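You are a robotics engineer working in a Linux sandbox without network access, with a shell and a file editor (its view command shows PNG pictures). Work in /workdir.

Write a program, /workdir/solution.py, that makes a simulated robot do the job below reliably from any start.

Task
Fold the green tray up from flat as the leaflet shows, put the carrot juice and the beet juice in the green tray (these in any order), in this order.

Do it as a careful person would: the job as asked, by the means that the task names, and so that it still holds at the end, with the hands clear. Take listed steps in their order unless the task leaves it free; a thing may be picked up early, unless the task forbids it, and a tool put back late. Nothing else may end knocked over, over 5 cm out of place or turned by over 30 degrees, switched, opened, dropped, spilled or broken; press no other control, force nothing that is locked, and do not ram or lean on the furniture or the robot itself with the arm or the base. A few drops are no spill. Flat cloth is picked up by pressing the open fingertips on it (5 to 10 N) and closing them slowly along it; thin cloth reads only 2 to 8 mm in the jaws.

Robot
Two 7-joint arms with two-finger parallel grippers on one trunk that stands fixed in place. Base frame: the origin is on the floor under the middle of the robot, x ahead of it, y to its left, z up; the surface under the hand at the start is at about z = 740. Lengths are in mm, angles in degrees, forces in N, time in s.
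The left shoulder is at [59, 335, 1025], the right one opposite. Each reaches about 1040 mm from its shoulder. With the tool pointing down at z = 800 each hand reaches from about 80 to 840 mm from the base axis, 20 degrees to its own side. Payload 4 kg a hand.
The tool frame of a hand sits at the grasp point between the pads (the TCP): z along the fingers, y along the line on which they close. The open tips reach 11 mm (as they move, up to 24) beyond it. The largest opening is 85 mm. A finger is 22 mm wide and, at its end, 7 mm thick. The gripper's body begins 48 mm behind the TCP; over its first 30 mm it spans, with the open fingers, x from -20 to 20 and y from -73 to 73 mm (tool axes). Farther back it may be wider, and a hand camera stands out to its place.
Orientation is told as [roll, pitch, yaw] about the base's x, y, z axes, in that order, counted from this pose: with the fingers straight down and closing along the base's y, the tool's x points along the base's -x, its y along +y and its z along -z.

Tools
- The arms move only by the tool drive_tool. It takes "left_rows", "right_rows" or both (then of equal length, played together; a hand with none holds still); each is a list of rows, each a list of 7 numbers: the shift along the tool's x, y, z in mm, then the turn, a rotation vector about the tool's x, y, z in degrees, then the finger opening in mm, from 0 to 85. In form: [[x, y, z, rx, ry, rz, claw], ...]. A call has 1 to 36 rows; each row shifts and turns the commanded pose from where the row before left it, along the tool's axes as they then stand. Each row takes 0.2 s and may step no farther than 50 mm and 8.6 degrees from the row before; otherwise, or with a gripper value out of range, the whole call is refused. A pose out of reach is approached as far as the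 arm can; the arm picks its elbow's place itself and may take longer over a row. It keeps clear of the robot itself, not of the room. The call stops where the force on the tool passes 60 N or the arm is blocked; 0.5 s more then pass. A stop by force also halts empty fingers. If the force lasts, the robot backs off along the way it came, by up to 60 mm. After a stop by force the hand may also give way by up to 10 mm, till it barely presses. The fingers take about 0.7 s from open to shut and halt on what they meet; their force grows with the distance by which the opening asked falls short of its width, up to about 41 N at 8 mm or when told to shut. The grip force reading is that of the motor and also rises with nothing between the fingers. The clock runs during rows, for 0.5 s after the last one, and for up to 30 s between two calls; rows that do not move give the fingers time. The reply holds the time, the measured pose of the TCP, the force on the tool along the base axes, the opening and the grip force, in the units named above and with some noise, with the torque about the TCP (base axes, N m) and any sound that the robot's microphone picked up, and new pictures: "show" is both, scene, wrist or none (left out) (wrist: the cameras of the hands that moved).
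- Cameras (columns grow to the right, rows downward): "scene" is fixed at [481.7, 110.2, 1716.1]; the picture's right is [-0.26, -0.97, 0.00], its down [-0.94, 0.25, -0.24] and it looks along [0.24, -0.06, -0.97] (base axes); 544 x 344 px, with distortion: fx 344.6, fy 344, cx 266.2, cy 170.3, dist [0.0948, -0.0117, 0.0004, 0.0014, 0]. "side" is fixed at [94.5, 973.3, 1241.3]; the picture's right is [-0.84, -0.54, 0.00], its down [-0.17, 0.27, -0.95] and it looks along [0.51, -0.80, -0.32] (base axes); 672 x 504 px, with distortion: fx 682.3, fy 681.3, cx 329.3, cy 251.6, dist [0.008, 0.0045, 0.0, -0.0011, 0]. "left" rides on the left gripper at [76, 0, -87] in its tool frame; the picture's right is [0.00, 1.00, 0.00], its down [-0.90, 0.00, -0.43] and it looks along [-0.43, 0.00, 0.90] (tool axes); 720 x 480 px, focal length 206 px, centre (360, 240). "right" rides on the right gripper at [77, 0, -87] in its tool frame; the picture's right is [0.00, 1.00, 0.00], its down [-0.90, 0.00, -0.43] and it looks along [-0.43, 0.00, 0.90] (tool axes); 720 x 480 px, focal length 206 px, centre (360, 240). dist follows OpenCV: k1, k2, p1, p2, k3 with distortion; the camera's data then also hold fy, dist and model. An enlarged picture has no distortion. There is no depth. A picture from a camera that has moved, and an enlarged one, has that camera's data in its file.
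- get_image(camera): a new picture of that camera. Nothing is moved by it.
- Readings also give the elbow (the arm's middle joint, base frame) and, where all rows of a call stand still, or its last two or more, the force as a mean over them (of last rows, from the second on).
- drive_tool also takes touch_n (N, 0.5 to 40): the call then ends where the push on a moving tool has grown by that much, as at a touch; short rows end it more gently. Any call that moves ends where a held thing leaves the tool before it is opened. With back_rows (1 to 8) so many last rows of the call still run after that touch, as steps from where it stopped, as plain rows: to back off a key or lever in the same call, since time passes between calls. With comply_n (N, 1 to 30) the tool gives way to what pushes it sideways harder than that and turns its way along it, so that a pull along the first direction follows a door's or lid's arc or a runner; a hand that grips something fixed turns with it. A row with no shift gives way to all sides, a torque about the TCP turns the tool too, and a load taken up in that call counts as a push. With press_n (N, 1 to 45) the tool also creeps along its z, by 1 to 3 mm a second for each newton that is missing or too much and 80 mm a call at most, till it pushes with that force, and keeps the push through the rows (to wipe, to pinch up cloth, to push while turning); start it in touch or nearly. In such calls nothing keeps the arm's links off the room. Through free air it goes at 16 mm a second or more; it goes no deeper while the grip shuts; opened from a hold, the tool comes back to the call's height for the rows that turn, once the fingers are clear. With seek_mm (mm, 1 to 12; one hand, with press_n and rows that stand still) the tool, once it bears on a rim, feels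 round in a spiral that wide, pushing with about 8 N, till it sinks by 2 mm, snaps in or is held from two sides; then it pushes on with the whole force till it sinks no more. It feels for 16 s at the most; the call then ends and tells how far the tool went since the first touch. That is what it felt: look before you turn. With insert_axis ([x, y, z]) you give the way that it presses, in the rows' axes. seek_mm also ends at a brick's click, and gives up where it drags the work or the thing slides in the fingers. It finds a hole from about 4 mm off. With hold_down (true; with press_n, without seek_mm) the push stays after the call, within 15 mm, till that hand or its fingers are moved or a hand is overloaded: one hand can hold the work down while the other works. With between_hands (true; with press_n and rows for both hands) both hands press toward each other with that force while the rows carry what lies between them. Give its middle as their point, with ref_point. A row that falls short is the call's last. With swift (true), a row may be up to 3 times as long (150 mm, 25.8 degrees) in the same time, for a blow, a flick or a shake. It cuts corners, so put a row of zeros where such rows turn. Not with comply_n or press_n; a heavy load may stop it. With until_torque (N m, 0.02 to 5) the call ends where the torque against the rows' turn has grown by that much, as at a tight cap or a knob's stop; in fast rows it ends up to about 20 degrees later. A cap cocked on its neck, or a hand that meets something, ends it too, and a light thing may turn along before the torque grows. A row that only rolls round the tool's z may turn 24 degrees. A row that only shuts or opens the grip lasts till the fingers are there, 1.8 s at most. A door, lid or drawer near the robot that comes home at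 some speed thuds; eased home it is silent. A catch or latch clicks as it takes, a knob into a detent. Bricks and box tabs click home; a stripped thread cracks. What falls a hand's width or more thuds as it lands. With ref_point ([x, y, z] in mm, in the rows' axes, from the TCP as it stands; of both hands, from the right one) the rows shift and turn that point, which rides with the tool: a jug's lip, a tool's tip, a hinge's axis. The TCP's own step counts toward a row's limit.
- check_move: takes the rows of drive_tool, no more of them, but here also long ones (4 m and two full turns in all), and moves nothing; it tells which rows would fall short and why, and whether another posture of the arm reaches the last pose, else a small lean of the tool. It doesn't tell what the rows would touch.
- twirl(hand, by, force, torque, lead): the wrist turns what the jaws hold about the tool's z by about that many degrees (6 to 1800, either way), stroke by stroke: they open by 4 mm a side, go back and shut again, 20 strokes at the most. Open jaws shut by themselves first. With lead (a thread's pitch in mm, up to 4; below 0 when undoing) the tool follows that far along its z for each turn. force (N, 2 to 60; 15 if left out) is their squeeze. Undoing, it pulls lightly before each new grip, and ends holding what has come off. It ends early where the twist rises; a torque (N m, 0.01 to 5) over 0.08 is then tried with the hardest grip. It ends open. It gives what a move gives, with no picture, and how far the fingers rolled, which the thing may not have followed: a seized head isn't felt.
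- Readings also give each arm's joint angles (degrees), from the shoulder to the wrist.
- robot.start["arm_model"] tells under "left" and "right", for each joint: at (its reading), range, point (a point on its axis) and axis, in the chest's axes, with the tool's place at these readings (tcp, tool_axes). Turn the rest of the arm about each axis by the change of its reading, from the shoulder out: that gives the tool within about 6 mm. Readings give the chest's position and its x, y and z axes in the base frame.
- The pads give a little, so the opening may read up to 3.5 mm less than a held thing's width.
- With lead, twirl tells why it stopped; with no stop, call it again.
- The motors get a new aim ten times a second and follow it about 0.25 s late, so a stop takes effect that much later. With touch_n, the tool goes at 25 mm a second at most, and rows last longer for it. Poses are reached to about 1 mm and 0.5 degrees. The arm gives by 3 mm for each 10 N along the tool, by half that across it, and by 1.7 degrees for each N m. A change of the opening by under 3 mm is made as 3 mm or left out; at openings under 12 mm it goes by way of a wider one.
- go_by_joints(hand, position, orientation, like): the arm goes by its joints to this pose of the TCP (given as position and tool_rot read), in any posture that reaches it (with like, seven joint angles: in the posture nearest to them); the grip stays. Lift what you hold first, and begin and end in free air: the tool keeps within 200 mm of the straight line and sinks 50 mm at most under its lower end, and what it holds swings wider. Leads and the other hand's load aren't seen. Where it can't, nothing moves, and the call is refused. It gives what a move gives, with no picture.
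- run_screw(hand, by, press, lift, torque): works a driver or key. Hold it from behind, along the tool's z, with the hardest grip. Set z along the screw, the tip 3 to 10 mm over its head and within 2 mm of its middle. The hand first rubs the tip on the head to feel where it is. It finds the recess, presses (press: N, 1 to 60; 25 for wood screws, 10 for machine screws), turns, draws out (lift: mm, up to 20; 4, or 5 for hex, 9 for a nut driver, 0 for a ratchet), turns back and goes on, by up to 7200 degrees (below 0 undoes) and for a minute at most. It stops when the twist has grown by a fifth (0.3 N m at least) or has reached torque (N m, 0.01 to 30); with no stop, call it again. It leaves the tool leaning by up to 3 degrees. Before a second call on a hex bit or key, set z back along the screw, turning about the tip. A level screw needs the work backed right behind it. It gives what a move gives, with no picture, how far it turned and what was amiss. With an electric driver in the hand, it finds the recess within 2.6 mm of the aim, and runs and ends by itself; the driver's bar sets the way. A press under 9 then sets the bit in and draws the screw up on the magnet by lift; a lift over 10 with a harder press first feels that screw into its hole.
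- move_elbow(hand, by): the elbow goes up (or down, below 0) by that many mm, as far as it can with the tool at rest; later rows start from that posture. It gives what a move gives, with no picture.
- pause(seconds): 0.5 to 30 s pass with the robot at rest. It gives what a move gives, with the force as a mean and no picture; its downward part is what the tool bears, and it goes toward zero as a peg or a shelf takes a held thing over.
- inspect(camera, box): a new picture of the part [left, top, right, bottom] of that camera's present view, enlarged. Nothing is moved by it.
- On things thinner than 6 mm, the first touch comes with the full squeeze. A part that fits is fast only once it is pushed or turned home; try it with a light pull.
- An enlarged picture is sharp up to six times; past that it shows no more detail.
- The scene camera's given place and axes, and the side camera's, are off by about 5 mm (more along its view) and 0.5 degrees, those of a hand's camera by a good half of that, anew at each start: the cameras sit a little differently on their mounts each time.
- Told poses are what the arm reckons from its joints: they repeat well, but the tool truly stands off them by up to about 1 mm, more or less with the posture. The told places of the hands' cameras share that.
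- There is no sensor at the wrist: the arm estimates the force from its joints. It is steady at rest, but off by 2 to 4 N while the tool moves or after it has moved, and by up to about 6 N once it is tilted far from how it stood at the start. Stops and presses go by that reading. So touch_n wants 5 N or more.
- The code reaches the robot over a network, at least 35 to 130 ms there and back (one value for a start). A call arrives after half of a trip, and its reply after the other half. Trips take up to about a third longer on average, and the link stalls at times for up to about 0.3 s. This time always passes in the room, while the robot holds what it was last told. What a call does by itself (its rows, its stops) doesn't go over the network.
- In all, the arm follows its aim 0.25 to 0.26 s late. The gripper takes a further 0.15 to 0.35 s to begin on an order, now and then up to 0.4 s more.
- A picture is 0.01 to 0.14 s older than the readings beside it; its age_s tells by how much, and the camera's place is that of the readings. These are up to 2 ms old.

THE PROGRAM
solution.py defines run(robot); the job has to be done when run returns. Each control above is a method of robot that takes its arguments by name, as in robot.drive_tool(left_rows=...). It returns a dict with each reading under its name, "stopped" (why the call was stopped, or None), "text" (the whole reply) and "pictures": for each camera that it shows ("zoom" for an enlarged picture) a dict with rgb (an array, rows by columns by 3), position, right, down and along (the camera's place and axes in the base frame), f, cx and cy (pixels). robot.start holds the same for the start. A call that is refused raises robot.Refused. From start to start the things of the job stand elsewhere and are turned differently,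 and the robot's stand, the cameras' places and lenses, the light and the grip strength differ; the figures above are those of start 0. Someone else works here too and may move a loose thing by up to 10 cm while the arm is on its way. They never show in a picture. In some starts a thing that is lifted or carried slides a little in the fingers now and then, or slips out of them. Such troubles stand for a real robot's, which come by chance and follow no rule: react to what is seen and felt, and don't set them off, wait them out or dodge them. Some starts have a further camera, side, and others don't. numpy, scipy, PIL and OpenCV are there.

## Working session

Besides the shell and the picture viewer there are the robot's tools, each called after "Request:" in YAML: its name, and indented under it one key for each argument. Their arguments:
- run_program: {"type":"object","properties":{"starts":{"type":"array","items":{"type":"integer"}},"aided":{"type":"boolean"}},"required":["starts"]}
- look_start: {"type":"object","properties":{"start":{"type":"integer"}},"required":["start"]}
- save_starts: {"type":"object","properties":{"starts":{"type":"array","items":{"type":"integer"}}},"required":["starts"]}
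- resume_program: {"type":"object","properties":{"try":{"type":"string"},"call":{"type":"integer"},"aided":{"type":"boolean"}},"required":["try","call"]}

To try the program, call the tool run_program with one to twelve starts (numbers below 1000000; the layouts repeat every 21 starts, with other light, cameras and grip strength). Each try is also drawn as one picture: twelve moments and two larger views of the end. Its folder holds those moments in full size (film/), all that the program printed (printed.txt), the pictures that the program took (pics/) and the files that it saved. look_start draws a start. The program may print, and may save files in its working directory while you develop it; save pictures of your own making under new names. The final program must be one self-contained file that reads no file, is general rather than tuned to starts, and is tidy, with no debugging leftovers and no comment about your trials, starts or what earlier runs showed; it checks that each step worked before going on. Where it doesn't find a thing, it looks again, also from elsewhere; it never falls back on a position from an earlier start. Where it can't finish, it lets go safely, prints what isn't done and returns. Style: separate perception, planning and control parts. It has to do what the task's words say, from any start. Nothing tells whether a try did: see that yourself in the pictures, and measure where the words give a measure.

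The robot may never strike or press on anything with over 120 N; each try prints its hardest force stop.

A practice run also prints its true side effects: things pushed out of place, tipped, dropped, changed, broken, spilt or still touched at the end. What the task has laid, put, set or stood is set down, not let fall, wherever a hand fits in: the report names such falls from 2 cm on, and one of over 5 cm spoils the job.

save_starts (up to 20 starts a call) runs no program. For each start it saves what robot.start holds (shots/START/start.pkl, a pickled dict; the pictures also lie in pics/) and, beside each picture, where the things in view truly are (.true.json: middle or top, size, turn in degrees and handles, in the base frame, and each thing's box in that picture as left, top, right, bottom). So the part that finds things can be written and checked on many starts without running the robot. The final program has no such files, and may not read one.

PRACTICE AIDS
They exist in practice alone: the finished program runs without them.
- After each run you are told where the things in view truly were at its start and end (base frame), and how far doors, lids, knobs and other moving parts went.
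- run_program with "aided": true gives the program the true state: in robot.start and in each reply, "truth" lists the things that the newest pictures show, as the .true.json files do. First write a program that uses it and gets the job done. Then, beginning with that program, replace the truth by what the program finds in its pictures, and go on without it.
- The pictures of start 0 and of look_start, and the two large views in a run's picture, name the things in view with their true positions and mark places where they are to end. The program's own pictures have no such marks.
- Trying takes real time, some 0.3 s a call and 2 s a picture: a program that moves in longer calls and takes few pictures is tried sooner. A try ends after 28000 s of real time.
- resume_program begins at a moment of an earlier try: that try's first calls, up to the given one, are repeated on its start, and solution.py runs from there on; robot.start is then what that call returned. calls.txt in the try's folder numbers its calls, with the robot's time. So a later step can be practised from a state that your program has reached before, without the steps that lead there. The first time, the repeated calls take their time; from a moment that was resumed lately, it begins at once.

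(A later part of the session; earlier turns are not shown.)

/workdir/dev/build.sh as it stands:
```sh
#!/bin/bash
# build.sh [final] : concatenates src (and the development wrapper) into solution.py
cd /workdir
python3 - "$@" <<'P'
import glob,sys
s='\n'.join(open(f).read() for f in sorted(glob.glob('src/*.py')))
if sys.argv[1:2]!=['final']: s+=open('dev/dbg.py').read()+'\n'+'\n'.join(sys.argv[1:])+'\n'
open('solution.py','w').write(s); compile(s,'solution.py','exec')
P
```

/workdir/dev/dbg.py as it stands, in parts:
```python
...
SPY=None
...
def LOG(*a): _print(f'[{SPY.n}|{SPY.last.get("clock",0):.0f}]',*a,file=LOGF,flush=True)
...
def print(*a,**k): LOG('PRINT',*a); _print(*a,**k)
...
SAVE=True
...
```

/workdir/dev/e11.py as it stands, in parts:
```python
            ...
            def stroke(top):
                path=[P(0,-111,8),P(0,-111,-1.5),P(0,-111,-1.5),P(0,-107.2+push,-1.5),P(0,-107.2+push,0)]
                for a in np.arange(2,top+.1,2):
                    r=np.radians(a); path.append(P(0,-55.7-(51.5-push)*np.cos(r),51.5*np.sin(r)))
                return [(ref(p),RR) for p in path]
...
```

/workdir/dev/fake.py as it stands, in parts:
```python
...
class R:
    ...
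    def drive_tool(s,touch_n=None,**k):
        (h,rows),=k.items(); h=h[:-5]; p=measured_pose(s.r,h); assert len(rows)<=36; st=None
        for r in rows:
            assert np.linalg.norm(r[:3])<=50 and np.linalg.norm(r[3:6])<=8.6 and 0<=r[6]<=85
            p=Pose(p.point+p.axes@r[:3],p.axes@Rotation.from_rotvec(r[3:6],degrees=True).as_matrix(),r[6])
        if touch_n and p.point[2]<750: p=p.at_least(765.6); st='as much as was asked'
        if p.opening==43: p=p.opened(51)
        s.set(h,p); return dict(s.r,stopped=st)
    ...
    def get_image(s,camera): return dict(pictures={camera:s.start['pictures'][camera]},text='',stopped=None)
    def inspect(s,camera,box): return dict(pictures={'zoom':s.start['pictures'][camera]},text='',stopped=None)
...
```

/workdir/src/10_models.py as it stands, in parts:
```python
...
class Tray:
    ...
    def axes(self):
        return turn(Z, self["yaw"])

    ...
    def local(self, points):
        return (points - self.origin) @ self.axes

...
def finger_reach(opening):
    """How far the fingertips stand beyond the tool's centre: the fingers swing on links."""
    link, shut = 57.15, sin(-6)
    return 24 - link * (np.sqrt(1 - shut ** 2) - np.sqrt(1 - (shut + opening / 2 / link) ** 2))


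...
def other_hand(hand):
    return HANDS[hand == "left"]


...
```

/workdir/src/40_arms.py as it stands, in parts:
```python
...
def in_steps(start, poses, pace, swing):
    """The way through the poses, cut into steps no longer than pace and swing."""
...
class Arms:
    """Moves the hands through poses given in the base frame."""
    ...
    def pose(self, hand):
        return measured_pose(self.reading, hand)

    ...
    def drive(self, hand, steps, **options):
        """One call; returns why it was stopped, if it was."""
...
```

Request:
run_program:
  starts: [5008,115]
  aided: true

```text
start 5008: the program ran to its end; ended at 234 s after 147 calls; force stops 0; side effects: gift is still touched; picture: runs/065_start5008/film.png
truly, at the start (base frame, mm): green tray middle [659.0, -50.0, 741.0], turned -62.0 degrees; carrot juice middle [886.0, 129.0, 806.0], turned -114.0 degrees; green tray inside top [662.0, -48.0, 742.0], turned -62.0 degrees; beet juice middle [891.0, -93.0, 806.0], turned -107.0 degrees; green tray front wall middle [587.0, -89.0, 741.0], turned to -0.0 degrees (shut 90.0, open 0.0); green tray right front ear middle [642.0, -187.0, 741.0], turned to -0.0 degrees (shut 90.0, open 0.0); green tray left front ear middle [535.0, 11.0, 741.0], turned to -0.0 degrees (shut 90.0, open 0.0); green tray right outer wall middle [714.0, -153.0, 741.0], turned to 0.0 degrees (shut 90.0, open 0.0); juicing bowl middle [690.0, -329.0, 776.0], turned 0.0 degrees; green tray right wall top middle [728.0, -178.0, 741.0], turned to -0.0 degrees (shut 90.0, open 0.0); green tray right inner wall middle [741.0, -202.0, 741.0], turned to -0.0 degrees (shut 90.0, open 0.0); green tray left inner wall middle [577.0, 103.0, 741.0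], turned to -0.0 degrees (shut 90.0, open 0.0); green tray left wall top middle [590.0, 78.0, 741.0], turned to -0.0 degrees (shut 90.0, open 0.0); green tray left outer wall middle [603.0, 53.0, 741.0], turned to 0.0 degrees (shut 90.0, open 0.0); wiper cage middle [625.0, -463.0, 765.0], turned -90.0 degrees; green tray back wall middle [731.0, -11.0, 741.0], turned to -0.0 degrees (shut 90.0, open 0.0)
truly, at the end (base frame, mm): green tray middle [602.0, 83.0, 741.0], turned -94.0 degrees; carrot juice middle [886.0, 129.0, 806.0], turned -114.0 degrees; green tray inside top [606.0, 83.0, 742.0], turned -94.0 degrees; beet juice middle [891.0, -93.0, 806.0], turned -107.0 degrees; green tray front wall middle [544.0, 87.0, 767.0], turned to 85.1 degrees (shut 90.0, open 0.0); green tray right front ear middle [523.0, -19.0, 764.0], turned to -36.5 degrees (shut 90.0, open 0.0); green tray right outer wall middle [594.0, -33.0, 741.0], turned to 0.0 degrees (shut 90.0, open 0.0); green tray back wall middle [660.0, 79.0, 767.0], turned to 85.8 degrees (shut 90.0, open 0.0); green tray right wall top middle [593.0, -62.0, 741.0], turned to -0.0 degrees (shut 90.0, open 0.0); green tray right back ear middle [667.0, -29.0, 764.0], turned to -36.2 degrees (shut 90.0, open 0.0); green tray right inner wall middle [591.0, -89.0, 741.0], turned to -0.0 degrees (shut 90.0, open 0.0); green tray left front ear middle [537.0, 196.0, 764.0], turned to -36.5 degrees (shut 90.0, open 0.0); green tray left outer wall middle [610.0, 200.0, 741.0], turned to -0.0 degrees (shut 90.0, open 0.0); green tray left back ear middle [682.0, 186.0, 764.0], turned to -36.2 degrees (shut 90.0, open 0.0); green tray left wall top middle [612.0, 228.0, 741.0], turned to -0.0 degrees (shut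 90.0, open 0.0); green tray left inner wall middle [614.0, 256.0, 741.0], turned to -0.0 degrees (shut 90.0, open 0.0)
truly, parts that move: green tray front wall turns from 90 (shut) to 0 (open) degrees: -0 at the start, -0.1 to 164.7 on the way, 85.1 at the end; green tray right front ear turns from 90 (shut) to 0 (open) degrees: -0 at the start, -76.1 to -0 on the way, -36.5 at the end; green tray left front ear turns from 90 (shut) to 0 (open) degrees: -0 at the start, -76.1 to -0 on the way, -36.5 at the end; green tray right outer wall turns from 90 (shut) to 0 (open) degrees: 0 at the start, 0 to 0 on the way, 0 at the end; green tray right wall top turns from 90 (shut) to 0 (open) degrees: -0 at the start, -0 to -0 on the way, -0 at the end; green tray right inner wall turns from 90 (shut) to 0 (open) degrees: -0 at the start, -0 to -0 on the way, -0 at the end; green tray left inner wall turns from 90 (shut) to 0 (open) degrees: -0 at the start, -0 to -0 on the way, -0 at the end; green tray left wall top turns from 90 (shut) to 0 (open) degrees: -0 at the start, -0 to -0 on the way, -0 at the end

start 115: the program ran to its end; ended at 247 s after 147 calls; force stops 0; side effects: gift is still touched; picture: runs/065_start115/film.png
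truly, at the start (base frame, mm): green tray middle [659.0, -50.0, 741.0], turned -62.0 degrees; carrot juice middle [886.0, 129.0, 806.0], turned -114.0 degrees; green tray inside top [662.0, -48.0, 742.0], turned -62.0 degrees; beet juice middle [891.0, -93.0, 806.0], turned -107.0 degrees; green tray left inner wall middle [577.0, 103.0, 741.0], turned to -0.0 degrees (shut 90.0, open 0.0); green tray left wall top middle [590.0, 78.0, 741.0], turned to -0.0 degrees (shut 90.0, open 0.0); green tray right front ear middle [642.0, -187.0, 741.0], turned to -0.0 degrees (shut 90.0, open 0.0); green tray front wall middle [587.0, -89.0, 741.0], turned to -0.0 degrees (shut 90.0, open 0.0); green tray left outer wall middle [603.0, 53.0, 741.0], turned to 0.0 degrees (shut 90.0, open 0.0); green tray left front ear middle [535.0, 11.0, 741.0], turned to -0.0 degrees (shut 90.0, open 0.0); juicing bowl middle [690.0, -329.0, 776.0], turned 0.0 degrees; green tray left back ear middle [676.0, 88.0, 741.0], turned to 0.0 degrees (shut 90.0, open 0.0); green tray right outer wall middle [714.0, -153.0, 741.0], turned to 0.0 degrees (shut 90.0, open 0.0); wiper cage middle [625.0, -463.0, 765.0], turned -90.0 degrees; green tray right wall top middle [728.0, -178.0, 741.0], turned to -0.0 degrees (shut 90.0, open 0.0); green tray right inner wall middle [741.0, -202.0, 741.0], turned to -0.0 degrees (shut 90.0, open 0.0)
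truly, at the end (base frame, mm): green tray middle [600.0, 70.0, 741.0], turned -95.0 degrees; carrot juice middle [886.0, 129.0, 806.0], turned -114.0 degrees; green tray inside top [604.0, 70.0, 742.0], turned -95.0 degrees; beet juice middle [891.0, -93.0, 806.0], turned -107.0 degrees; green tray front wall middle [542.0, 75.0, 767.0], turned to 85.2 degrees (shut 90.0, open 0.0); green tray right front ear middle [518.0, -31.0, 764.0], turned to -36.6 degrees (shut 90.0, open 0.0); green tray right outer wall middle [590.0, -47.0, 741.0], turned to 0.0 degrees (shut 90.0, open 0.0); green tray back wall middle [658.0, 65.0, 767.0], turned to 85.9 degrees (shut 90.0, open 0.0); green tray right wall top middle [587.0, -75.0, 741.0], turned to 0.0 degrees (shut 90.0, open 0.0); green tray right back ear middle [663.0, -44.0, 764.0], turned to -36.2 degrees (shut 90.0, open 0.0); green tray right inner wall middle [585.0, -103.0, 741.0], turned to 0.0 degrees (shut 90.0, open 0.0); green tray left front ear middle [538.0, 184.0, 764.0], turned to -36.5 degrees (shut 90.0, open 0.0); green tray left outer wall middle [611.0, 186.0, 741.0], turned to -0.0 degrees (shut 90.0, open 0.0); green tray left back ear middle [682.0, 171.0, 764.0], turned to -36.2 degrees (shut 90.0, open 0.0); green tray left wall top middle [613.0, 215.0, 741.0], turned to -0.0 degrees (shut 90.0, open 0.0); green tray left inner wall middle [616.0, 242.0, 741.0], turned to -0.0 degrees (shut 90.0, open 0.0)
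truly, parts that move: green tray left inner wall turns from 90 (shut) to 0 (open) degrees: -0 at the start, -0 to -0 on the way, -0 at the end; green tray left wall top turns from 90 (shut) to 0 (open) degrees: -0 at the start, -0 to -0 on the way, -0 at the end; green tray right front ear turns from 90 (shut) to 0 (open) degrees: -0 at the start, -75.8 to 0.1 on the way, -36.6 at the end; green tray front wall turns from 90 (shut) to 0 (open) degrees: -0 at the start, -0.1 to 164.4 on the way, 85.2 at the end; green tray left outer wall turns from 90 (shut) to 0 (open) degrees: 0 at the start, 0 to 0.8 on the way, -0 at the end; green tray left front ear turns from 90 (shut) to 0 (open) degrees: -0 at the start, -75.8 to -0 on the way, -36.5 at the end; green tray left back ear turns from 90 (shut) to 0 (open) degrees: 0 at the start, -74.8 to 0.9 on the way, -36.2 at the end; green tray right outer wall turns from 90 (shut) to 0 (open) degrees: 0 at the start, 0 to 0.3 on the way, 0 at the end
```

```bash
cd /workdir; cut -c1-170 runs/065_start5008/log.txt; echo; cut -c1-170 runs/065_start115/log.txt | sed -n 5,34p
```

```text
[23|67] calibrate True level 739.8 [np.float32(0.98), np.float32(0.97), np.float32(0.98), np.float32(0.97), np.float32(0.98)] [658.7 -49.7 -61.6] err[-0.3  0.3  0.4]
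[24|67]  bottle carrot True [885.  128.5 805.8]  like 0.70 [-1.  -0.5] 0
[24|67]  bottle beet True [888.2 -91.  805.8]  like 0.83 [-2.8  2. ] 0
[24|67] edges [(180, -532), (90, 197)]
[24|67] slide [658.7 -49.7 -61.6] -> [598.7  94.3 -91.6] left
[32|84] press left 4 [-0.4, -0.9, 8.3] [1.1 0.5 1.9]
[37|93]  slid [586.9  86.4 -81.4] err[-0.1  0.4 -0.4]
[37|93] raise the near wall r [ 0 -1]  m10
[45|102]     [-28  34   3] op0 g30 F [-5 -7 31] [0.8, -0.7, -1.5] 
[45|102] press left 13 [-7.6, 4.1, 31.2] [-0.1 -0.4  2.5]
[53|114]     [  24 -118   -2] op20 g1 F [ 1 -7  1] [-5.7, 2.3, 30.2] 
[55|116]     [  24 -117    3] op20 g0 F [ 1 -5 -2] [-5.8, 2.5, 30.4]  FW=4
[57|119]     [  24 -117   -2] op20 g0 F [ 2 -7  1] [-4.2, 1.8, 29.8]  FW=-0
[59|120]     [  24 -117    3] op20 g0 F [ 1 -6 -2] [-4.3, 1.8, 29.6]  FW=4
[61|122]     [  24 -111   22] op20 g0 F [ 2 -4 -3] [-4.0, 1.6, 29.7]  FW=27
[63|127]     [ 24 -28  20] op21 g4 F [  8 -14  17] [-3.0, 1.4, 28.7]  FW=154 LFE=-34 RFE=-34
[65|128]     [ 24 -25  12] op21 g3 F [  6 -12  22] [-2.8, 1.5, 28.6]  FW=165 LFE=-76 RFE=-76
[67|130]     [ 24 -40  34] op20 g0 F [ 0 -2 -2] [-3.6, 1.6, 29.3]  FW=128 LFE=-37 RFE=-37
[69|134]     [ 23 -74  40] op20 g0 F [1 1 0] [-3.4, 1.6, 29.4]  FW=86
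[71|135]     [ 23 -91  91] op20 g0 F [ 1  0 -2] [-3.3, 1.4, 29.4] 
[75|138]  tray 0.96 [589.4  84.4 -80.5] err[-0.6 -0.6  0.5] FW=88/86 LFE=-33/-37 RFE=1/-37
[75|138] slide [589.4  84.4 -80.5] -> [601.4  24.4 -85.5] left
[86|155]     [0 0 1] op85 g2 F [-2 -1 10] [-0.4, -1.9, -0.5] 
[86|155] press left 4 [-1.2, 1.9, 10.2] [-0.2 -0.3  1.5]
[88|158]     [72  6  1] op85 g3 F [-2 -1  9] [-0.4, -2.0, -0.5] 
[92|162]  slid [606.2  24.7 -85.6] err[-0.8  0.7  0.4]
[92|162] slide [606.2  24.7 -85.6] -> [606.2  84.7 -95.6] left
[100|170]     [0 0 2] op85 g2 F [-1 -2 10] [-0.9, -2.4, -0.3] 
[100|170] press left 4 [-2.2, 0.6, 10.0] [ 0.5 -0.2  1.7]
[102|173]     [-66   6   1] op85 g4 F [5 1 9] [-0.9, -2.3, -0.3]  FW=85
[106|176]  slid [601.9  82.5 -94.4] err[-0.1  0.5 -0.4]
[106|176] raise the far wall l [0 1]  m13
[116|192]     [ 28 -26   3] op0 g34 F [ 8 -6 26] [2.1, 1.1, -0.6] 
[116|192] press right 13 [-6.3, -7.7, 26.0] [0.5 0.1 3.2]
[124|208]     [-25 119   0] op20 g0 F [2 6 3] [-5.8, -7.1, 25.8] 
[126|209]     [-26 118   4] op20 g0 F [ 3  5 -1] [-5.9, -7.1, 25.7]  BW=4
[128|212]     [-25 118   0] op20 g0 F [ 2 10  2] [-6.5, -7.7, 25.8]  BW=1
[130|213]     [-25 118   5] op20 g1 F [1 8 0] [-6.6, -7.7, 26.0]  BW=5
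[132|215]     [-26 112  23] op20 g0 F [ 2  8 -1] [-6.6, -7.5, 25.9]  BW=27
[134|220]     [-25  31  22] op20 g2 F [ 1  5 19] [-5.9, -7.0, 25.5]  BW=151 LBE=-27 RBE=-27
[136|221]     [-25  27  13] op20 g3 F [-1  0 22] [-5.7, -6.8, 25.0]  BW=164 LBE=-75 RBE=-75
[138|224]     [-25  40  32] op20 g0 F [ 1 -1  2] [-6.4, -7.2, 25.7]  BW=131 LBE=-36 RBE=-36
[140|228]     [-25  75  38] op20 g0 F [ 2 -1  0] [-6.4, -7.1, 25.7]  BW=86
[142|229]     [-26  92  88] op20 g0 F [1 1 0] [-6.3, -7.1, 25.8] 
[146|233]  tray 0.93 [602.6  84.4 -94. ] err[0.6 1.4 0. ] BW=85/86 LFE=-38/-36 LBE=-38/-36 RBE=-37/-36
[147|233] end [602.6  84.4 -94. ] err[0.6 1.4 0. ] FW=87/85 BW=85/86 LFE=-38/-36 LBE=-38/-36 RFE=1/-36 RBE=-37/-36 real 306s cpu 10s

[24|68] slide [658.4 -48.8 -61.7] -> [598.4  95.2 -91.7] left
[32|86] press left 4 [-1.4, 0.7, 5.3] [ 0.6 -0.1  0.7]
[37|95]  slid [588.3  82.2 -81.7] err[-0.7  1.2  0.3]
[37|95] raise the near wall r [ 0 -1]  m9
[45|106]     [-28  35   2] op0 g28 F [-6 -8 27] [1.2, 0.2, -0.3] 
[45|106] press left 13 [-9.1, 4.3, 26.7] [0.6 0.  2.2]
[53|118]     [  25 -117   -2] op20 g0 F [ 2 -5  1] [-6.2, 4.6, 26.0] 
[55|120]     [  25 -117    2] op20 g0 F [ 0 -4 -1] [-6.2, 4.5, 26.2]  FW=4
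[57|123]     [  24 -117   -2] op20 g0 F [ 1 -5  1] [-5.8, 4.6, 26.2]  FW=-0
[59|124]     [  24 -116    3] op20 g0 F [ 0 -2 -1] [-5.6, 4.5, 26.1]  FW=5
[61|127]     [  24 -111   22] op20 g0 F [ 1 -4 -1] [-5.7, 4.7, 26.4]  FW=28
[63|132]     [ 23 -24  20] op20 g1 F [ 2 -6 16] [-2.3, 4.3, 23.1]  FW=153 LFE=-34 RFE=-34
[65|133]     [ 23 -20  12] op20 g2 F [ 3 -6 19] [-2.1, 4.4, 23.2]  FW=164 LFE=-76 RFE=-76
[67|135]     [ 24 -39  33] op20 g0 F [0 1 0] [-3.1, 4.1, 24.1]  FW=125 LFE=-37 RFE=-37
[69|139]     [ 24 -73  40] op20 g0 F [-1  2  0] [-3.2, 4.1, 24.0]  FW=87
[71|140]     [ 24 -90  90] op20 g0 F [ 0  1 -1] [-3.1, 4.0, 24.0] 
[75|144]  tray 0.94 [595.6  82.1 -81.1] err[ 0.6  0.1 -0.1] FW=87/87 LFE=-31/-37 RFE=0/-37
[75|144] slide [595.6  82.1 -81.1] -> [595.6 -25.9 -91.1] left
[86|162]     [0 1 1] op85 g1 F [-2  0  7] [1.0, 0.9, -0.9] 
[86|162] press left 4 [-0.1, 1.9, 7.4] [0.9 0.1 0.6]
[88|166]     [125 -15   0] op85 g2 F [-3 -1  7] [0.9, 0.8, -1.2] 
[92|170]  bottle carrot True [877.9 127.2 806.3]  like 0.73 [-8.1 -1.8] 0
[92|170]  slid [601.4 -25.5 -90. ] err[-0.6  1.5  0. ]
[92|170] slide [601.4 -25.5 -90. ] -> [601.4  70.5 -95. ] left
[100|180]     [0 0 1] op85 g2 F [-2 -1  4] [1.2, 0.3, -0.6] 
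[100|180] press left 4 [-1.5, 1.6, 3.9] [ 0.2 -0.   0.6]
[102|184]     [-111    1    0] op85 g3 F [ 1 -1  6] [1.1, 0.4, -0.5]  FW=85
[106|187]  slid [599.6  69.3 -95.6] err[-0.4  1.3  0.4]
[106|187] raise the far wall l [0 1]  m13
[116|203]     [ 27 -25   3] op0 g28 F [ 4 -3 25] [-0.7, -0.1, -1.1] 
```

```bash
cd /workdir; dev/build.sh final; cmp solution.py dev/final_063.py; grep -H "Could not\|Stopped\|Not done" runs/0{3,4}*/printed.txt runs/06[3-5]*/printed.txt | cut -c1-170 | sed 's/printed.txt//' | tail -50; for d in runs/047_* runs/063_* runs/064_*; do echo -n "${d#*start}:$(awk '$4=="inspect"{print $1; exit}' $d/calls.txt)/$(ls $d/pics | grep -c 'scene.png') "; done
```

```text
runs/031_start2/:Could not lock the left end yet: the fingers bear on something.
runs/035_start30/:Stopped: the carrot juice cannot be reached.
runs/035_start30/:Not done: put the carrot juice in the tray.
runs/035_start33/:Could not turn in the far left ear yet: the tray was not where it had been.
runs/037_start43/:Could not put the juice in the tray yet: stopped in row 6 (left hand): the held thing left the tool; the commanded pose is now the measured o
runs/037_start45/:Stopped: it was not possible to raise the near wall.
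runs/037_start45/:Not done: raise the near wall; raise the far wall; turn in the near right ear; turn in the far right ear; turn in the near left ear; turn in 
runs/037_start57/:Could not survey the table yet: the blank is not where it was.
runs/037_start57/:Could not survey the table yet: the blank is not where it was.
runs/037_start57/:Could not survey the table yet: the blank is not where it was.
runs/037_start57/:Could not survey the table yet: the blank is not where it was.
runs/037_start57/:Could not survey the table yet: the blank is not where it was.
runs/037_start57/:Could not survey the table yet: the blank is not where it was.
runs/037_start57/:Stopped: the green blank was not found.
runs/037_start57/:Not done: raise the near wall; raise the far wall; turn in the near right ear; turn in the far right ear; turn in the near left ear; turn in 
runs/037_start59/:Could not put the juice in the tray yet: stopped in row 5 (left hand): the held thing left the tool; the commanded pose is now the measured o
runs/042_start57/:Could not raise the near wall yet: stopped in row 21 (right hand): the force on the tool passed its limit at 60 N (the readings are from afte
runs/042_start73/:Could not raise the near wall yet: stopped in row 21 (left hand): the force on the tool passed its limit at 60 N (the readings are from after
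runs/044_start57/:Stopped: the rows must be a list of 1 to 36 entries.
runs/044_start57/:Not done: raise the near wall; raise the far wall; turn in the near right ear; turn in the far right ear; turn in the near left ear; turn in 
runs/046_start45/:Could not put the juice in the tray yet: something is in the way under it.
runs/046_start45/:Could not put the juice in the tray yet: something is in the way under it.
runs/046_start45/:Could not put the juice in the tray yet: something is in the way under it.
runs/046_start45/:Could not put the juice in the tray yet: something is in the way under it.
runs/046_start45/:Could not put the juice in the tray yet: it is not where it was.
runs/046_start45/:Could not put the juice in the tray yet: it is not where it was.
runs/046_start45/:Could not put the juice in the tray yet: it is not where it was.
runs/046_start45/:Could not put the juice in the tray yet: it is not where it was.
runs/046_start45/:Could not put the juice in the tray yet: it is not where it was.
runs/046_start45/:Not done: put the beet juice in the tray.
runs/047_start101/:Could not put the juice in the tray yet: stopped in row 6 (left hand): the held thing left the tool; the commanded pose is now the measured 
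runs/047_start101/:Could not put the juice in the tray yet: stopped in row 6 (left hand): the held thing left the tool; the commanded pose is now the measured 
runs/047_start103/:Could not put the juice in the tray yet: stopped in row 5 (right hand): the held thing left the tool; the commanded pose is now the measured
runs/047_start105/:Could not lock the right end yet: stopped in row 6 (left hand): the force on the tool passed its limit at 60 N (the readings are from after 
runs/047_start105/:Could not lock the right end yet: the fingers bear on something.
runs/047_start105/:Could not lock the right end yet: the fingers bear on something.
runs/047_start106/:Could not put the juice in the tray yet: stopped in row 9 (right hand): the held thing left the tool; the commanded pose is now the measured
runs/063_start120/:Could not put the juice in the tray yet: stopped in row 6 (left hand): the held thing left the tool; the commanded pose is now the measured 
runs/064_start5008/:Could not raise the near wall yet: stopped in row 21 (left hand): the force on the tool passed its limit at 60 N (the readings are from aft
100:22/6 101:25/8 102:24/6 103:24/7 104:25/6 105:23/6 106:23/7 107:22/6 108:23/6 109:23/6 110:25/6 111:25/6 112:23/6 113:23/6 114:23/6 115:23/6 116:23/6 117:23/6 118:24/6 119:23/6 120:24/7 121:23/6 122:24/6 123:23/6 5004:25/6 5005:23/6 5006:24/6 5007:24/6 5008:23/6 5009:24/6 5010:23/6 5011:25/6 5012:22/6 5013:23/6 5014:23/6 5015:24/6 
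```

```bash
cd /workdir; for d in 042_start57 042_start73; do grep -B3 -A6 "STOP" runs/$d/log.txt | cut -c1-190 | head -14; echo; done; grep -l "limit at" runs/*/log.txt | tr '\n' ' '
```

```text
[25|48] slide [667.2 -54.3 -99.6] -> [607.2  29.7 -99.6] right
[38|72]  slid [ 603.1   31.6 -100.5] err[ 0.1 -0.4 -0.5]
[38|72] raise the near wall l [ 0 -1]  m13
[57|106]   STOP stopped in row 21 (right hand): the force on the tool passed its limit at 60 N (the readin
[62|111]  tray 0.97 [ 614.1   31.5 -101.3] err[ 0.1 -0.5 -0.3] FW=77/76 LFE=-7/-6 RFE=-1/-6
[62|111] PRINT Could not raise the near wall yet: stopped in row 21 (right hand): the force on the tool passed its limit at 60 N (the readings are from after the stop); the commanded pose is
[62|111] raise the near wall l [ 0 -1] try 1 m10
[73|136]   STOP stopped in row 5 (left hand): the held thing left the tool; the commanded pose is now the 
[81|146]  tray 0.96 [ 615.1   31.9 -101.4] err[ 0.1 -0.1 -0.4] FW=89/88 LFE=-39/-37 RFE=-39/-37
[81|146] slide [ 615.1   31.9 -101.4] -> [603.1 -76.1 -86.4] left
[95|170]  slid [597.2 -74.2 -87.7] err[ 0.2 -0.2  0.3]
[95|170] raise the far wall r [ 0 -1]  m13
[121|212]  tray 0.92 [597.3 -76.2 -88. ] err[ 0.3 -1.2 -0. ] BW=84/85 LBE=-39/-35 RBE=-35/-35
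[121|212] turn in the near right ear r [ 0 -1]  m14

[24|66] slide [658.  -50.1 -61.4] -> [598.   93.9 -91.4] left
[37|92]  slid [590.4  78.6 -80.6] err[-0.6 -1.4  0.4]
[37|92] raise the near wall r [ 0 -1]  m10
[56|126]   STOP stopped in row 21 (left hand): the force on the tool passed its limit at 60 N (the reading
[61|132]  tray 0.97 [597.5  80.3 -79.4] err[-0.5 -0.7  0.6] FW=80/79 LFE=-0/-6 RFE=-8/-6
[61|132] PRINT Could not raise the near wall yet: stopped in row 21 (left hand): the force on the tool passed its limit at 60 N (the readings are from after the stop); the commanded pose is 
[61|132] raise the near wall r [ 0 -1] try 1 m9
[72|154]   STOP stopped in row 5 (right hand): the held thing left the tool; the commanded pose is now the
[80|165]  tray 0.97 [597.3  79.9 -79.1] err[-1.7 -1.1  0.9] FW=91/90 LFE=-37/-37 RFE=1/-37
[80|165] slide [597.3  79.9 -79.1] -> [597.3 -28.1 -94.1] left
[95|190]  slid [606.  -25.5 -93.3] err[-1.  -0.5 -0.3]
[95|190] slide [606.  -25.5 -93.3] -> [606.   82.5 -93.3] left
[107|206]  slid [607.5  80.1 -94.2] err[-0.5 -0.9 -0.2]
[107|206] raise the far wall l [0 1]  m10

runs/029_start2/log.txt runs/042_start57/log.txt runs/042_start73/log.txt 
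```

```bash
cd /workdir; cat > dev/e_fine.py <<'E'
STOP_AFTER=1; SAVE=True
_perform=Arms.perform
def perform(s,h,stroke):
    if stroke.pace!=8: return _perform(s,h,stroke)
    st=in_steps(s.aim[h],stroke.poses,8,8); t=JOB.eyes.tray; o=other_hand(h)
    s.drive(h,st[:14])
    for i,p in enumerate(st[14:],15):
        s.drive(h,[p]); SPY.get_image(camera=h); T=SPY.truth
        tip=lambda q:t.local(q.point+q.axes[:,2]*finger_reach(q.opening))
        LOG('row',i,tip(p),tip(s.pose(h)),t.axes.T@s.reading[h+'_force'],'holder',tip(s.pose(o)),t.axes.T@s.reading[o+'_force'],np.array(s.reading[o+'_ft_torque']),'tray',t.local(np.array(T['green tray']['centre'])),[T.get('green tray '+n,{}).get('now') for n in ('front wall','left front ear','right front ear')])
    for c in ('scene','left','right','side'):
        try: SPY.get_image(camera=c)
        except Exception: pass
Arms.perform=perform
E
dev/build.sh "$(cat dev/e_fine.py)"
```

```text
(no output)
```

Request:
run_program:
  starts: [115,57]
  aided: true

```text
start 115: the program ran to its end; ended at 150 s after 83 calls; force stops 0; side effects: gift is still touched; picture: runs/066_start115/film.png
truly, at the start (base frame, mm): green tray middle [659.0, -50.0, 741.0], turned -62.0 degrees; carrot juice middle [886.0, 129.0, 806.0], turned -114.0 degrees; green tray inside top [662.0, -48.0, 742.0], turned -62.0 degrees; beet juice middle [891.0, -93.0, 806.0], turned -107.0 degrees; green tray left inner wall middle [577.0, 103.0, 741.0], turned to -0.0 degrees (shut 90.0, open 0.0); green tray left wall top middle [590.0, 78.0, 741.0], turned to -0.0 degrees (shut 90.0, open 0.0); green tray right front ear middle [642.0, -187.0, 741.0], turned to -0.0 degrees (shut 90.0, open 0.0); green tray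 front wall middle [587.0, -89.0, 741.0], turned to -0.0 degrees (shut 90.0, open 0.0); green tray left outer wall middle [603.0, 53.0, 741.0], turned to 0.0 degrees (shut 90.0, open 0.0); green tray left front ear middle [535.0, 11.0, 741.0], turned to -0.0 degrees (shut 90.0, open 0.0); juicing bowl middle [690.0, -329.0, 776.0], turned 0.0 degrees; green tray left back ear middle [676.0, 88.0, 741.0], turned to 0.0 degrees (shut 90.0, open 0.0); green tray right outer wall middle [714.0, -153.0, 741.0], turned to 0.0 degrees (shut 90.0, open 0.0); wiper cage middle [625.0, -463.0, 765.0], turned -90.0 degrees; green tray right wall top middle [728.0, -178.0, 741.0], turned to -0.0 degrees (shut 90.0, open 0.0); green tray right inner wall middle [741.0, -202.0, 741.0], turned to -0.0 degrees (shut 90.0, open 0.0)
truly, at the end (base frame, mm): green tray middle [592.0, 82.0, 741.0], turned -81.0 degrees; carrot juice middle [886.0, 129.0, 806.0], turned -114.0 degrees; green tray inside top [596.0, 82.0, 742.0], turned -81.0 degrees; beet juice middle [891.0, -93.0, 806.0], turned -107.0 degrees; green tray back wall middle [673.0, 95.0, 741.0], turned to 0.0 degrees (shut 90.0, open 0.0); green tray left outer wall middle [573.0, 197.0, 741.0], turned to 0.0 degrees (shut 90.0, open 0.0); green tray left back ear middle [653.0, 206.0, 741.0], turned to 0.0 degrees (shut 90.0, open 0.0); green tray front wall middle [537.0, 73.0, 767.0], turned to 91.2 degrees (shut 90.0, open 0.0); green tray left wall top middle [568.0, 225.0, 741.0], turned to -0.0 degrees (shut 90.0, open 0.0); green tray left front ear middle [505.0, 176.0, 766.0], turned to -38.3 degrees (shut 90.0, open 0.0); green tray left inner wall middle [564.0, 252.0, 741.0], turned to -0.0 degrees (shut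 90.0, open 0.0); green tray right back ear middle [690.0, -17.0, 741.0], turned to 0.0 degrees (shut 90.0, open 0.0); green tray right outer wall middle [611.0, -34.0, 741.0], turned to -0.0 degrees (shut 90.0, open 0.0); green tray right front ear middle [540.0, -36.0, 766.0], turned to -38.3 degrees (shut 90.0, open 0.0); green tray right wall top middle [615.0, -62.0, 741.0], turned to 0.0 degrees (shut 90.0, open 0.0); green tray right inner wall middle [620.0, -89.0, 741.0], turned to -0.0 degrees (shut 90.0, open 0.0)
truly, parts that move: green tray left inner wall turns from 90 (shut) to 0 (open) degrees: -0 at the start, -0 to -0 on the way, -0 at the end; green tray left wall top turns from 90 (shut) to 0 (open) degrees: -0 at the start, -0 to -0 on the way, -0 at the end; green tray right front ear turns from 90 (shut) to 0 (open) degrees: -0 at the start, -76.5 to -0 on the way, -38.3 at the end; green tray front wall turns from 90 (shut) to 0 (open) degrees: -0 at the start, -0 to 164.7 on the way, 91.2 at the end; green tray left outer wall turns from 90 (shut) to 0 (open) degrees: 0 at the start, 0 to 0 on the way, 0 at the end; green tray left front ear turns from 90 (shut) to 0 (open) degrees: -0 at the start, -76.5 to -0 on the way, -38.3 at the end; green tray left back ear turns from 90 (shut) to 0 (open) degrees: 0 at the start, 0 to 0 on the way, 0 at the end; green tray right outer wall turns from 90 (shut) to 0 (open) degrees: 0 at the start, 0 to 0 on the way, -0 at the end

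start 57: the program ran to its end; ended at 206 s after 146 calls; force stops 1, the hardest at 60 N; side effects: gift is still touched; picture: runs/066_start57/film.png
truly, at the start (base frame, mm): green tray middle [667.0, -54.0, 741.0], turned -99.0 degrees; carrot juice middle [908.0, 96.0, 806.0], turned -71.0 degrees; green tray inside top [671.0, -54.0, 742.0], turned -99.0 degrees; beet juice middle [894.0, -10.0, 806.0], turned 97.0 degrees; green tray right front ear middle [569.0, -152.0, 741.0], turned to -0.0 degrees (shut 90.0, open 0.0); green tray left front ear middle [606.0, 71.0, 741.0], turned to -0.0 degrees (shut 90.0, open 0.0); green tray right inner wall middle [639.0, -225.0, 741.0], turned to -0.0 degrees (shut 90.0, open 0.0); green tray right wall top middle [643.0, -197.0, 741.0], turned to -0.0 degrees (shut 90.0, open 0.0); green tray left inner wall middle [695.0, 117.0, 741.0], turned to -0.0 degrees (shut 90.0, open 0.0); green tray right outer wall middle [648.0, -169.0, 741.0], turned to 0.0 degrees (shut 90.0, open 0.0); green tray left wall top middle [691.0, 90.0, 741.0], turned to -0.0 degrees (shut 90.0, open 0.0); green tray left outer wall middle [686.0, 62.0, 741.0], turned to 0.0 degrees (shut 90.0, open 0.0); juicing bowl middle [690.0, -379.0, 776.0], turned 0.0 degrees; green tray front wall middle [586.0, -40.0, 741.0], turned to -0.0 degrees (shut 90.0, open 0.0); green tray right back ear middle [728.0, -178.0, 741.0], turned to 0.0 degrees (shut 90.0, open 0.0); wiper cage middle [625.0, -513.0, 765.0], turned -90.0 degrees
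truly, at the end (base frame, mm): green tray middle [593.0, -73.0, 741.0], turned -87.0 degrees; carrot juice middle [908.0, 96.0, 806.0], turned -71.0 degrees; green tray inside top [597.0, -72.0, 742.0], turned -87.0 degrees; beet juice middle [894.0, -10.0, 806.0], turned 97.0 degrees; green tray front wall middle [538.0, -75.0, 767.0], turned to 92.2 degrees (shut 90.0, open 0.0); green tray left front ear middle [517.0, 31.0, 766.0], turned to -39.6 degrees (shut 90.0, open 0.0); green tray left outer wall middle [587.0, 44.0, 741.0], turned to 0.0 degrees (shut 90.0, open 0.0); green tray back wall middle [649.0, -70.0, 767.0], turned to 88.7 degrees (shut 90.0, open 0.0); green tray left wall top middle [586.0, 73.0, 741.0], turned to 0.0 degrees (shut 90.0, open 0.0); green tray left back ear middle [659.0, 39.0, 765.0], turned to -36.2 degrees (shut 90.0, open 0.0); green tray left inner wall middle [585.0, 100.0, 741.0], turned to 0.0 degrees (shut 90.0, open 0.0); green tray right front ear middle [527.0, -183.0, 766.0], turned to -39.6 degrees (shut 90.0, open 0.0); green tray right outer wall middle [598.0, -189.0, 741.0], turned to 0.0 degrees (shut 90.0, open 0.0); green tray right back ear middle [669.0, -177.0, 765.0], turned to -36.2 degrees (shut 90.0, open 0.0); green tray right wall top middle [600.0, -218.0, 741.0], turned to -0.0 degrees (shut 90.0, open 0.0); green tray right inner wall middle [601.0, -246.0, 741.0], turned to -0.0 degrees (shut 90.0, open 0.0)
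truly, parts that move: green tray right front ear turns from 90 (shut) to 0 (open) degrees: -0 at the start, -74.7 to 0.1 on the way, -39.6 at the end; green tray left front ear turns from 90 (shut) to 0 (open) degrees: -0 at the start, -74.7 to 0.1 on the way, -39.6 at the end; green tray right inner wall turns from 90 (shut) to 0 (open) degrees: -0 at the start, -0 to -0 on the way, -0 at the end; green tray right wall top turns from 90 (shut) to 0 (open) degrees: -0 at the start, -0 to -0 on the way, -0 at the end; green tray left inner wall turns from 90 (shut) to 0 (open) degrees: -0 at the start, -0 to -0 on the way, 0 at the end; green tray right outer wall turns from 90 (shut) to 0 (open) degrees: 0 at the start, 0 to 0.8 on the way, 0 at the end; green tray left wall top turns from 90 (shut) to 0 (open) degrees: -0 at the start, -0 to -0 on the way, 0 at the end; green tray left outer wall turns from 90 (shut) to 0 (open) degrees: 0 at the start, 0 to 0.3 on the way, 0 at the end
Could not raise the near wall yet: stopped in row 3 (right hand): the force on the tool passed its limit at 60 N (the readings are from after the stop); the commanded pose is now the measured one.
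```

```bash
cd /workdir; for d in 066_start115 066_start57; do cut -c1-200 runs/$d/log.txt | sed -n '5,22p' | sed 's/  */ /g'; echo; done; ls runs/066_start57/pics | grep png | sed -n 14,40p | tr '\n' ' '
```

```text
[24|68] slide [658.4 -48.8 -61.7] -> [598.4 95.2 -91.7] left
[37|95] slid [588. 83. -81.] err[-1. 1. -0.]
[37|95] raise the near wall r [ 0 -1] m9
[58|131] row 15 [ 24. -52.7 39.9] [ 23.8 -51.3 40.6] [ 1.8 -1.3 1.8] holder [-29. 36.4 2.7] [-5.8 -4.2 24. ] [-0.3 0.1 0.1] tray [0.5 3.5 0.9] [108.4, 0.0, 0.0]
[60|132] row 16 [ 24. -46.2 37. ] [ 23.8 -44.6 37.5] [-0.5 -1.2 0.8] holder [-29. 36.4 2.7] [-5.8 -4.1 24. ] [-0.3 0.1 0.1] tray [0.5 3.5 0.9] [118.6, 0.0, 0.0]
[62|133] row 17 [ 24. -40.3 33.1] [ 23.7 -38.5 33.5] [ 0.2 -0.1 1.9] holder [-29. 36.4 2.7] [-5.7 -4.2 24. ] [-0.4 0.1 0.1] tray [0.5 3.5 0.9] [128.7, 0.0, 0.0]
[64|134] row 18 [ 24. -35.3 28.1] [ 23.6 -33.9 29. ] [0.4 0.1 2.3] holder [-29. 36.4 2.7] [-5.6 -4.1 23.8] [-0.4 0.1 0.1] tray [0.5 3.5 0.9] [137.4, -0.5, -0.5]
[66|135] row 19 [ 24. -31.2 22.4] [ 23.6 -30.7 25.5] [ 0.9 -3. 6.3] holder [-29. 36.4 2.7] [-5.6 -3.7 23.5] [-0.4 0.1 0. ] tray [0.5 3.5 0.9] [144.4, -11.2, -11.2]
[68|136] row 20 [ 24. -28.2 16. ] [ 23.7 -28.2 21.7] [ 2.6 -4.5 10.8] holder [-28.9 36.4 2.7] [-5.4 -3.6 23.4] [-0.3 0.1 0.1] tray [0.5 3.5 0.9] [150.6, -27.7, -27.7]
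[70|137] row 21 [ 24. -26.3 9.1] [ 23.3 -25.3 16.6] [ 2.4 -5.3 11.9] holder [-28.9 36.4 2.7] [-5.5 -3.7 23.5] [-0.3 0.1 0. ] tray [0.5 3.5 0.9] [159.6, -59.7, -59.7]
[82|149] tray 0.95 [591. 81.7 -80.3] err[-1. -0.3 0.7] FW=95/91 LFE=-38/-38 RFE=1/-38
[83|149] end [591. 81.7 -80.3] err[-1. -0.3 0.7] FW=95/91 LFE=-38/-38 RFE=1/-38 real 210s cpu 8s

[25|48] slide [667. -54.1 -99.6] -> [607. 41.9 -99.6] left
[38|72] slid [604.8 34.7 -99.8] err[-0.2 -0.3 0.2]
[38|72] raise the near wall l [ 0 -1] m13
[61|111] row 15 [-24. -52.7 39.9] [-24. -51.6 39.1] [ 0. -3.7 -1.3] holder [27.7 36.3 3.1] [ 4.7 -4.4 19. ] [ 0.3 -0.5 -0.1] tray [-1.3 3.3 0.7] [108.8, 0.1, 0.1]
[63|112] row 16 [-24. -46.2 37. ] [-24. -44.6 36.1] [ 1.2 -4.2 0.1] holder [27.7 36.3 3.1] [ 4.6 -4.3 18.8] [ 0.3 -0.5 -0.2] tray [-1.3 3.3 0.7] [119.5, 0.1, 0.1]
[65|112] row 17 [-24. -40.3 33.1] [-24.2 -38.8 32.6] [ 0.7 -3.7 0.5] holder [27.7 36.3 3.1] [ 4.7 -4.4 19. ] [ 0.3 -0.6 -0.1] tray [-1.3 3.3 0.7] [129.4, 0.1, 0.1]
[67|113] row 18 [-24. -35.3 28.1] [-24.2 -34.2 28. ] [ 0.7 -4.3 0.9] holder [27.6 36.3 3.1] [ 4.3 -4. 18.5] [ 0.3 -0.6 -0.2] tray [-1.3 3.3 0.7] [138.5, -1.8, -1.8]
[69|114] row 19 [-24. -31.2 22.4] [-24. -30.8 24.3] [-0.3 -6.9 5.7] holder [27.6 36.3 3.1] [ 4.4 -3.9 18.6] [ 0.3 -0.6 -0.1] tray [-1.3 3.3 0.7] [145.5, -13.0, -13.0]
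[71|115] row 20 [-24. -28.2 16. ] [-24.2 -28.5 20.8] [-0.8 -9. 8.2] holder [27.6 36.3 3.1] [ 4.3 -3.7 18.3] [ 0.3 -0.6 -0.1] tray [-1.3 3.3 0.7] [151.7, -28.7, -28.7]
[73|116] row 21 [-24. -26.3 9.1] [-24.1 -25.9 15.1] [-0.7 -8.9 11.1] holder [27.6 36.3 3.1] [ 4.3 -3.8 18.6] [ 0.3 -0.6 -0.1] tray [-1.3 3.3 0.7] [161.2, -64.7, -64.7]
[78|118] STOP stopped in row 3 (right hand): the force on the tool passed its limit at 60 N (the reading
[84|125] tray 0.95 [ 611.1 36.6 -100.8] err[0.1 0.6 0.2] FW=96/93 LFE=1/-40 RFE=-39/-40
[84|125] PRINT Could not raise the near wall yet: stopped in row 3 (right hand): the force on the tool passed its limit at 60 N (the readings are from after the stop); the commanded pose is now the me
[84|125] slide [ 611.1 36.6 -100.8] -> [599.1 -71.4 -85.8] left
[98|149] slid [592.9 -71.5 -87. ] err[-0.1 -0.5 0. ]
[98|149] raise the far wall r [0 1] m14
[119|185] row 15 [24. 52.7 39.9] [24.5 53.6 39.8] [-1.3 4.2 -2.2] holder [-26.8 -26.4 3.1] [-6.2 -5.1 24.4] [-0.2 0.3 0. ] tray [-0.5 -1.2 0.7] [92.2, -39.6, -39.6]
[121|186] row 16 [24. 46.2 37. ] [24.3 47.2 37.5] [-0.5 3.6 0. ] holder [-26.7 -26.4 3.1] [-6.3 -5.3 24.6] [-0.2 0.3 0. ] tray [-0.5 -1.2 0.7] [92.2, -39.6, -39.6]

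048_zoom.png 049_left.png 055_zoom.png 056_right.png 065_zoom.png 066_left.png 079_left.png 081_left.png 083_left.png 085_left.png 087_left.png 089_left.png 091_left.png 092_scene.png 093_left.png 094_right.png 095_side.png 102_zoom.png 103_left.png 109_zoom.png 110_left.png 119_zoom.png 120_left.png 123_zoom.png 124_left.png 132_zoom.png 133_right.png 
```

```bash
cd /workdir; d=runs/066_start57/pics; python3 - <<'E'
from PIL import Image
import json
d='/workdir/runs/066_start57/pics/'
ims=[Image.open(d+f).convert('RGB') for f in ('093_left.png','094_right.png','095_side.png','092_scene.png')]
M=Image.new('RGB',(1440,990))
M.paste(ims[0],(0,0)); M.paste(ims[1],(720,0)); M.paste(ims[2],(0,480)); M.paste(ims[3].resize((720,int(720*ims[3].height/ims[3].width))),(720,480)); M.save('m.png')
E
```

```text
(no output)
```

View /workdir/m.png

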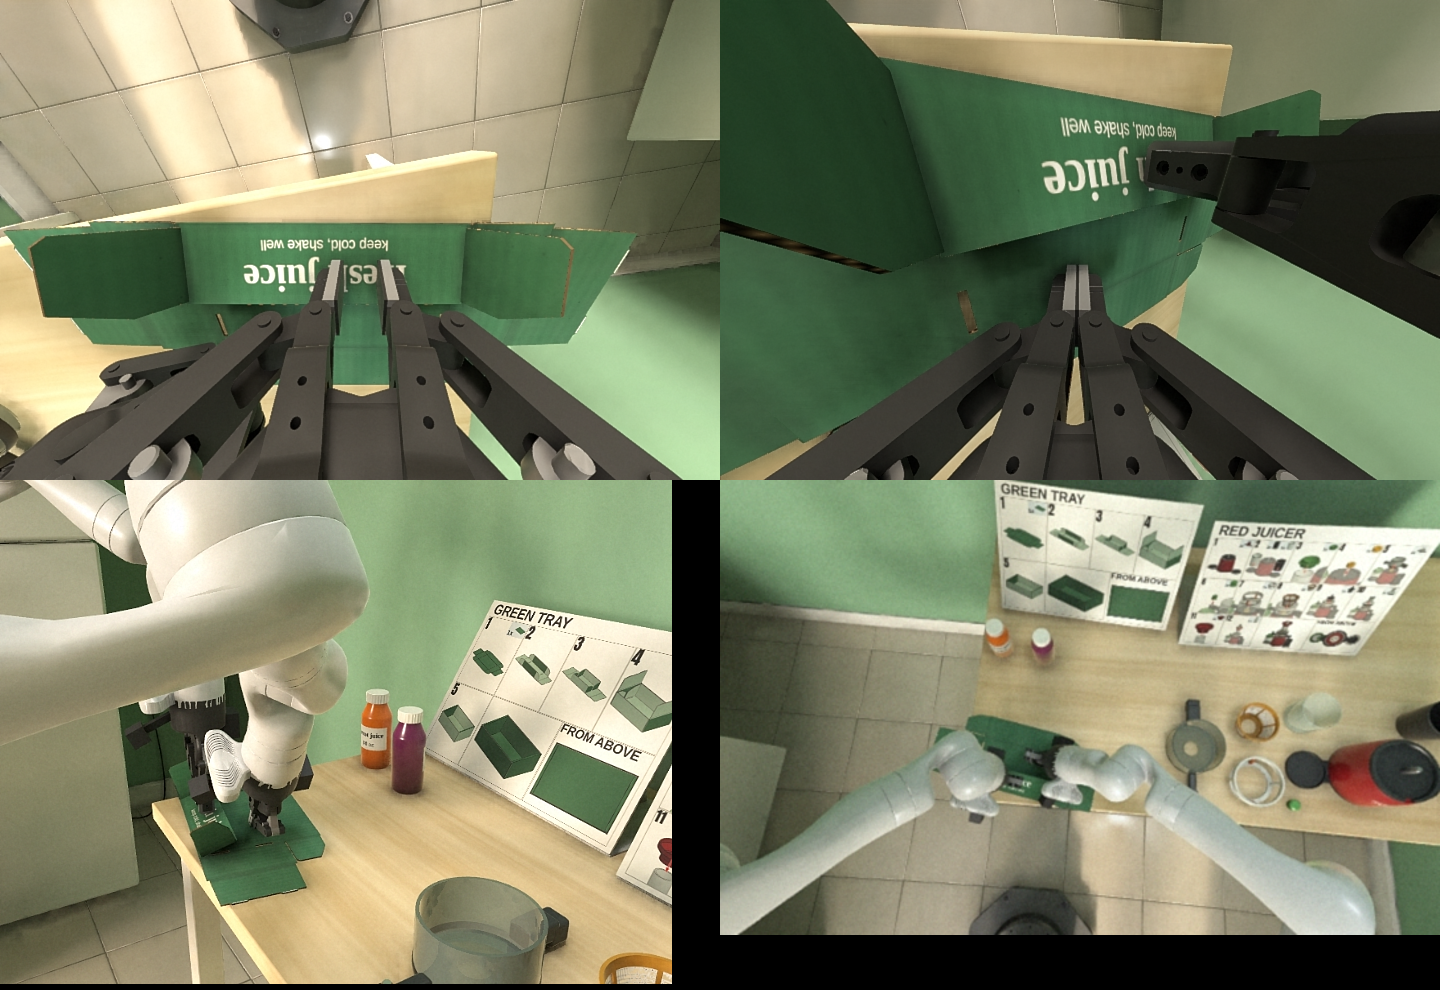

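```bash
cd /workdir; sed -n 72,82p runs/066_start57/calls.txt; cat > solution.py <<'E'
import numpy as np
def run(robot):
    r=robot.start
    def show(tag,r):
        T={t['name']:t for t in robot.get_image(camera='right').get('truth',[])}
        print(tag,r['left_position'],r['left_force'],'|',r['right_position'],r['right_force'],r['right_ft_torque'],T.get('green tray',{}).get('centre'),[T.get('green tray '+n,{}).get('now') for n in ('front wall','right front ear')],r['stopped'])
    show('start',r)
    for i in range(9):
        r=robot.drive_tool(left_rows=[[0,0,1.7,0,0,0,20]]); show(i,r)
        if r['stopped']: break
    robot.inspect(camera='side',box=[120,200,360,380])
E
```

```text
72 115.8 s drive_tool
73 115.9 s get_image
74 116.0 s get_image
75 116.0 s get_image
76 116.1 s get_image
77 116.2 s get_image
78 118.4 s drive_tool
79 119.8 s drive_tool
80 120.7 s drive_tool
81 123.5 s drive_tool
82 124.8 s drive_tool
```

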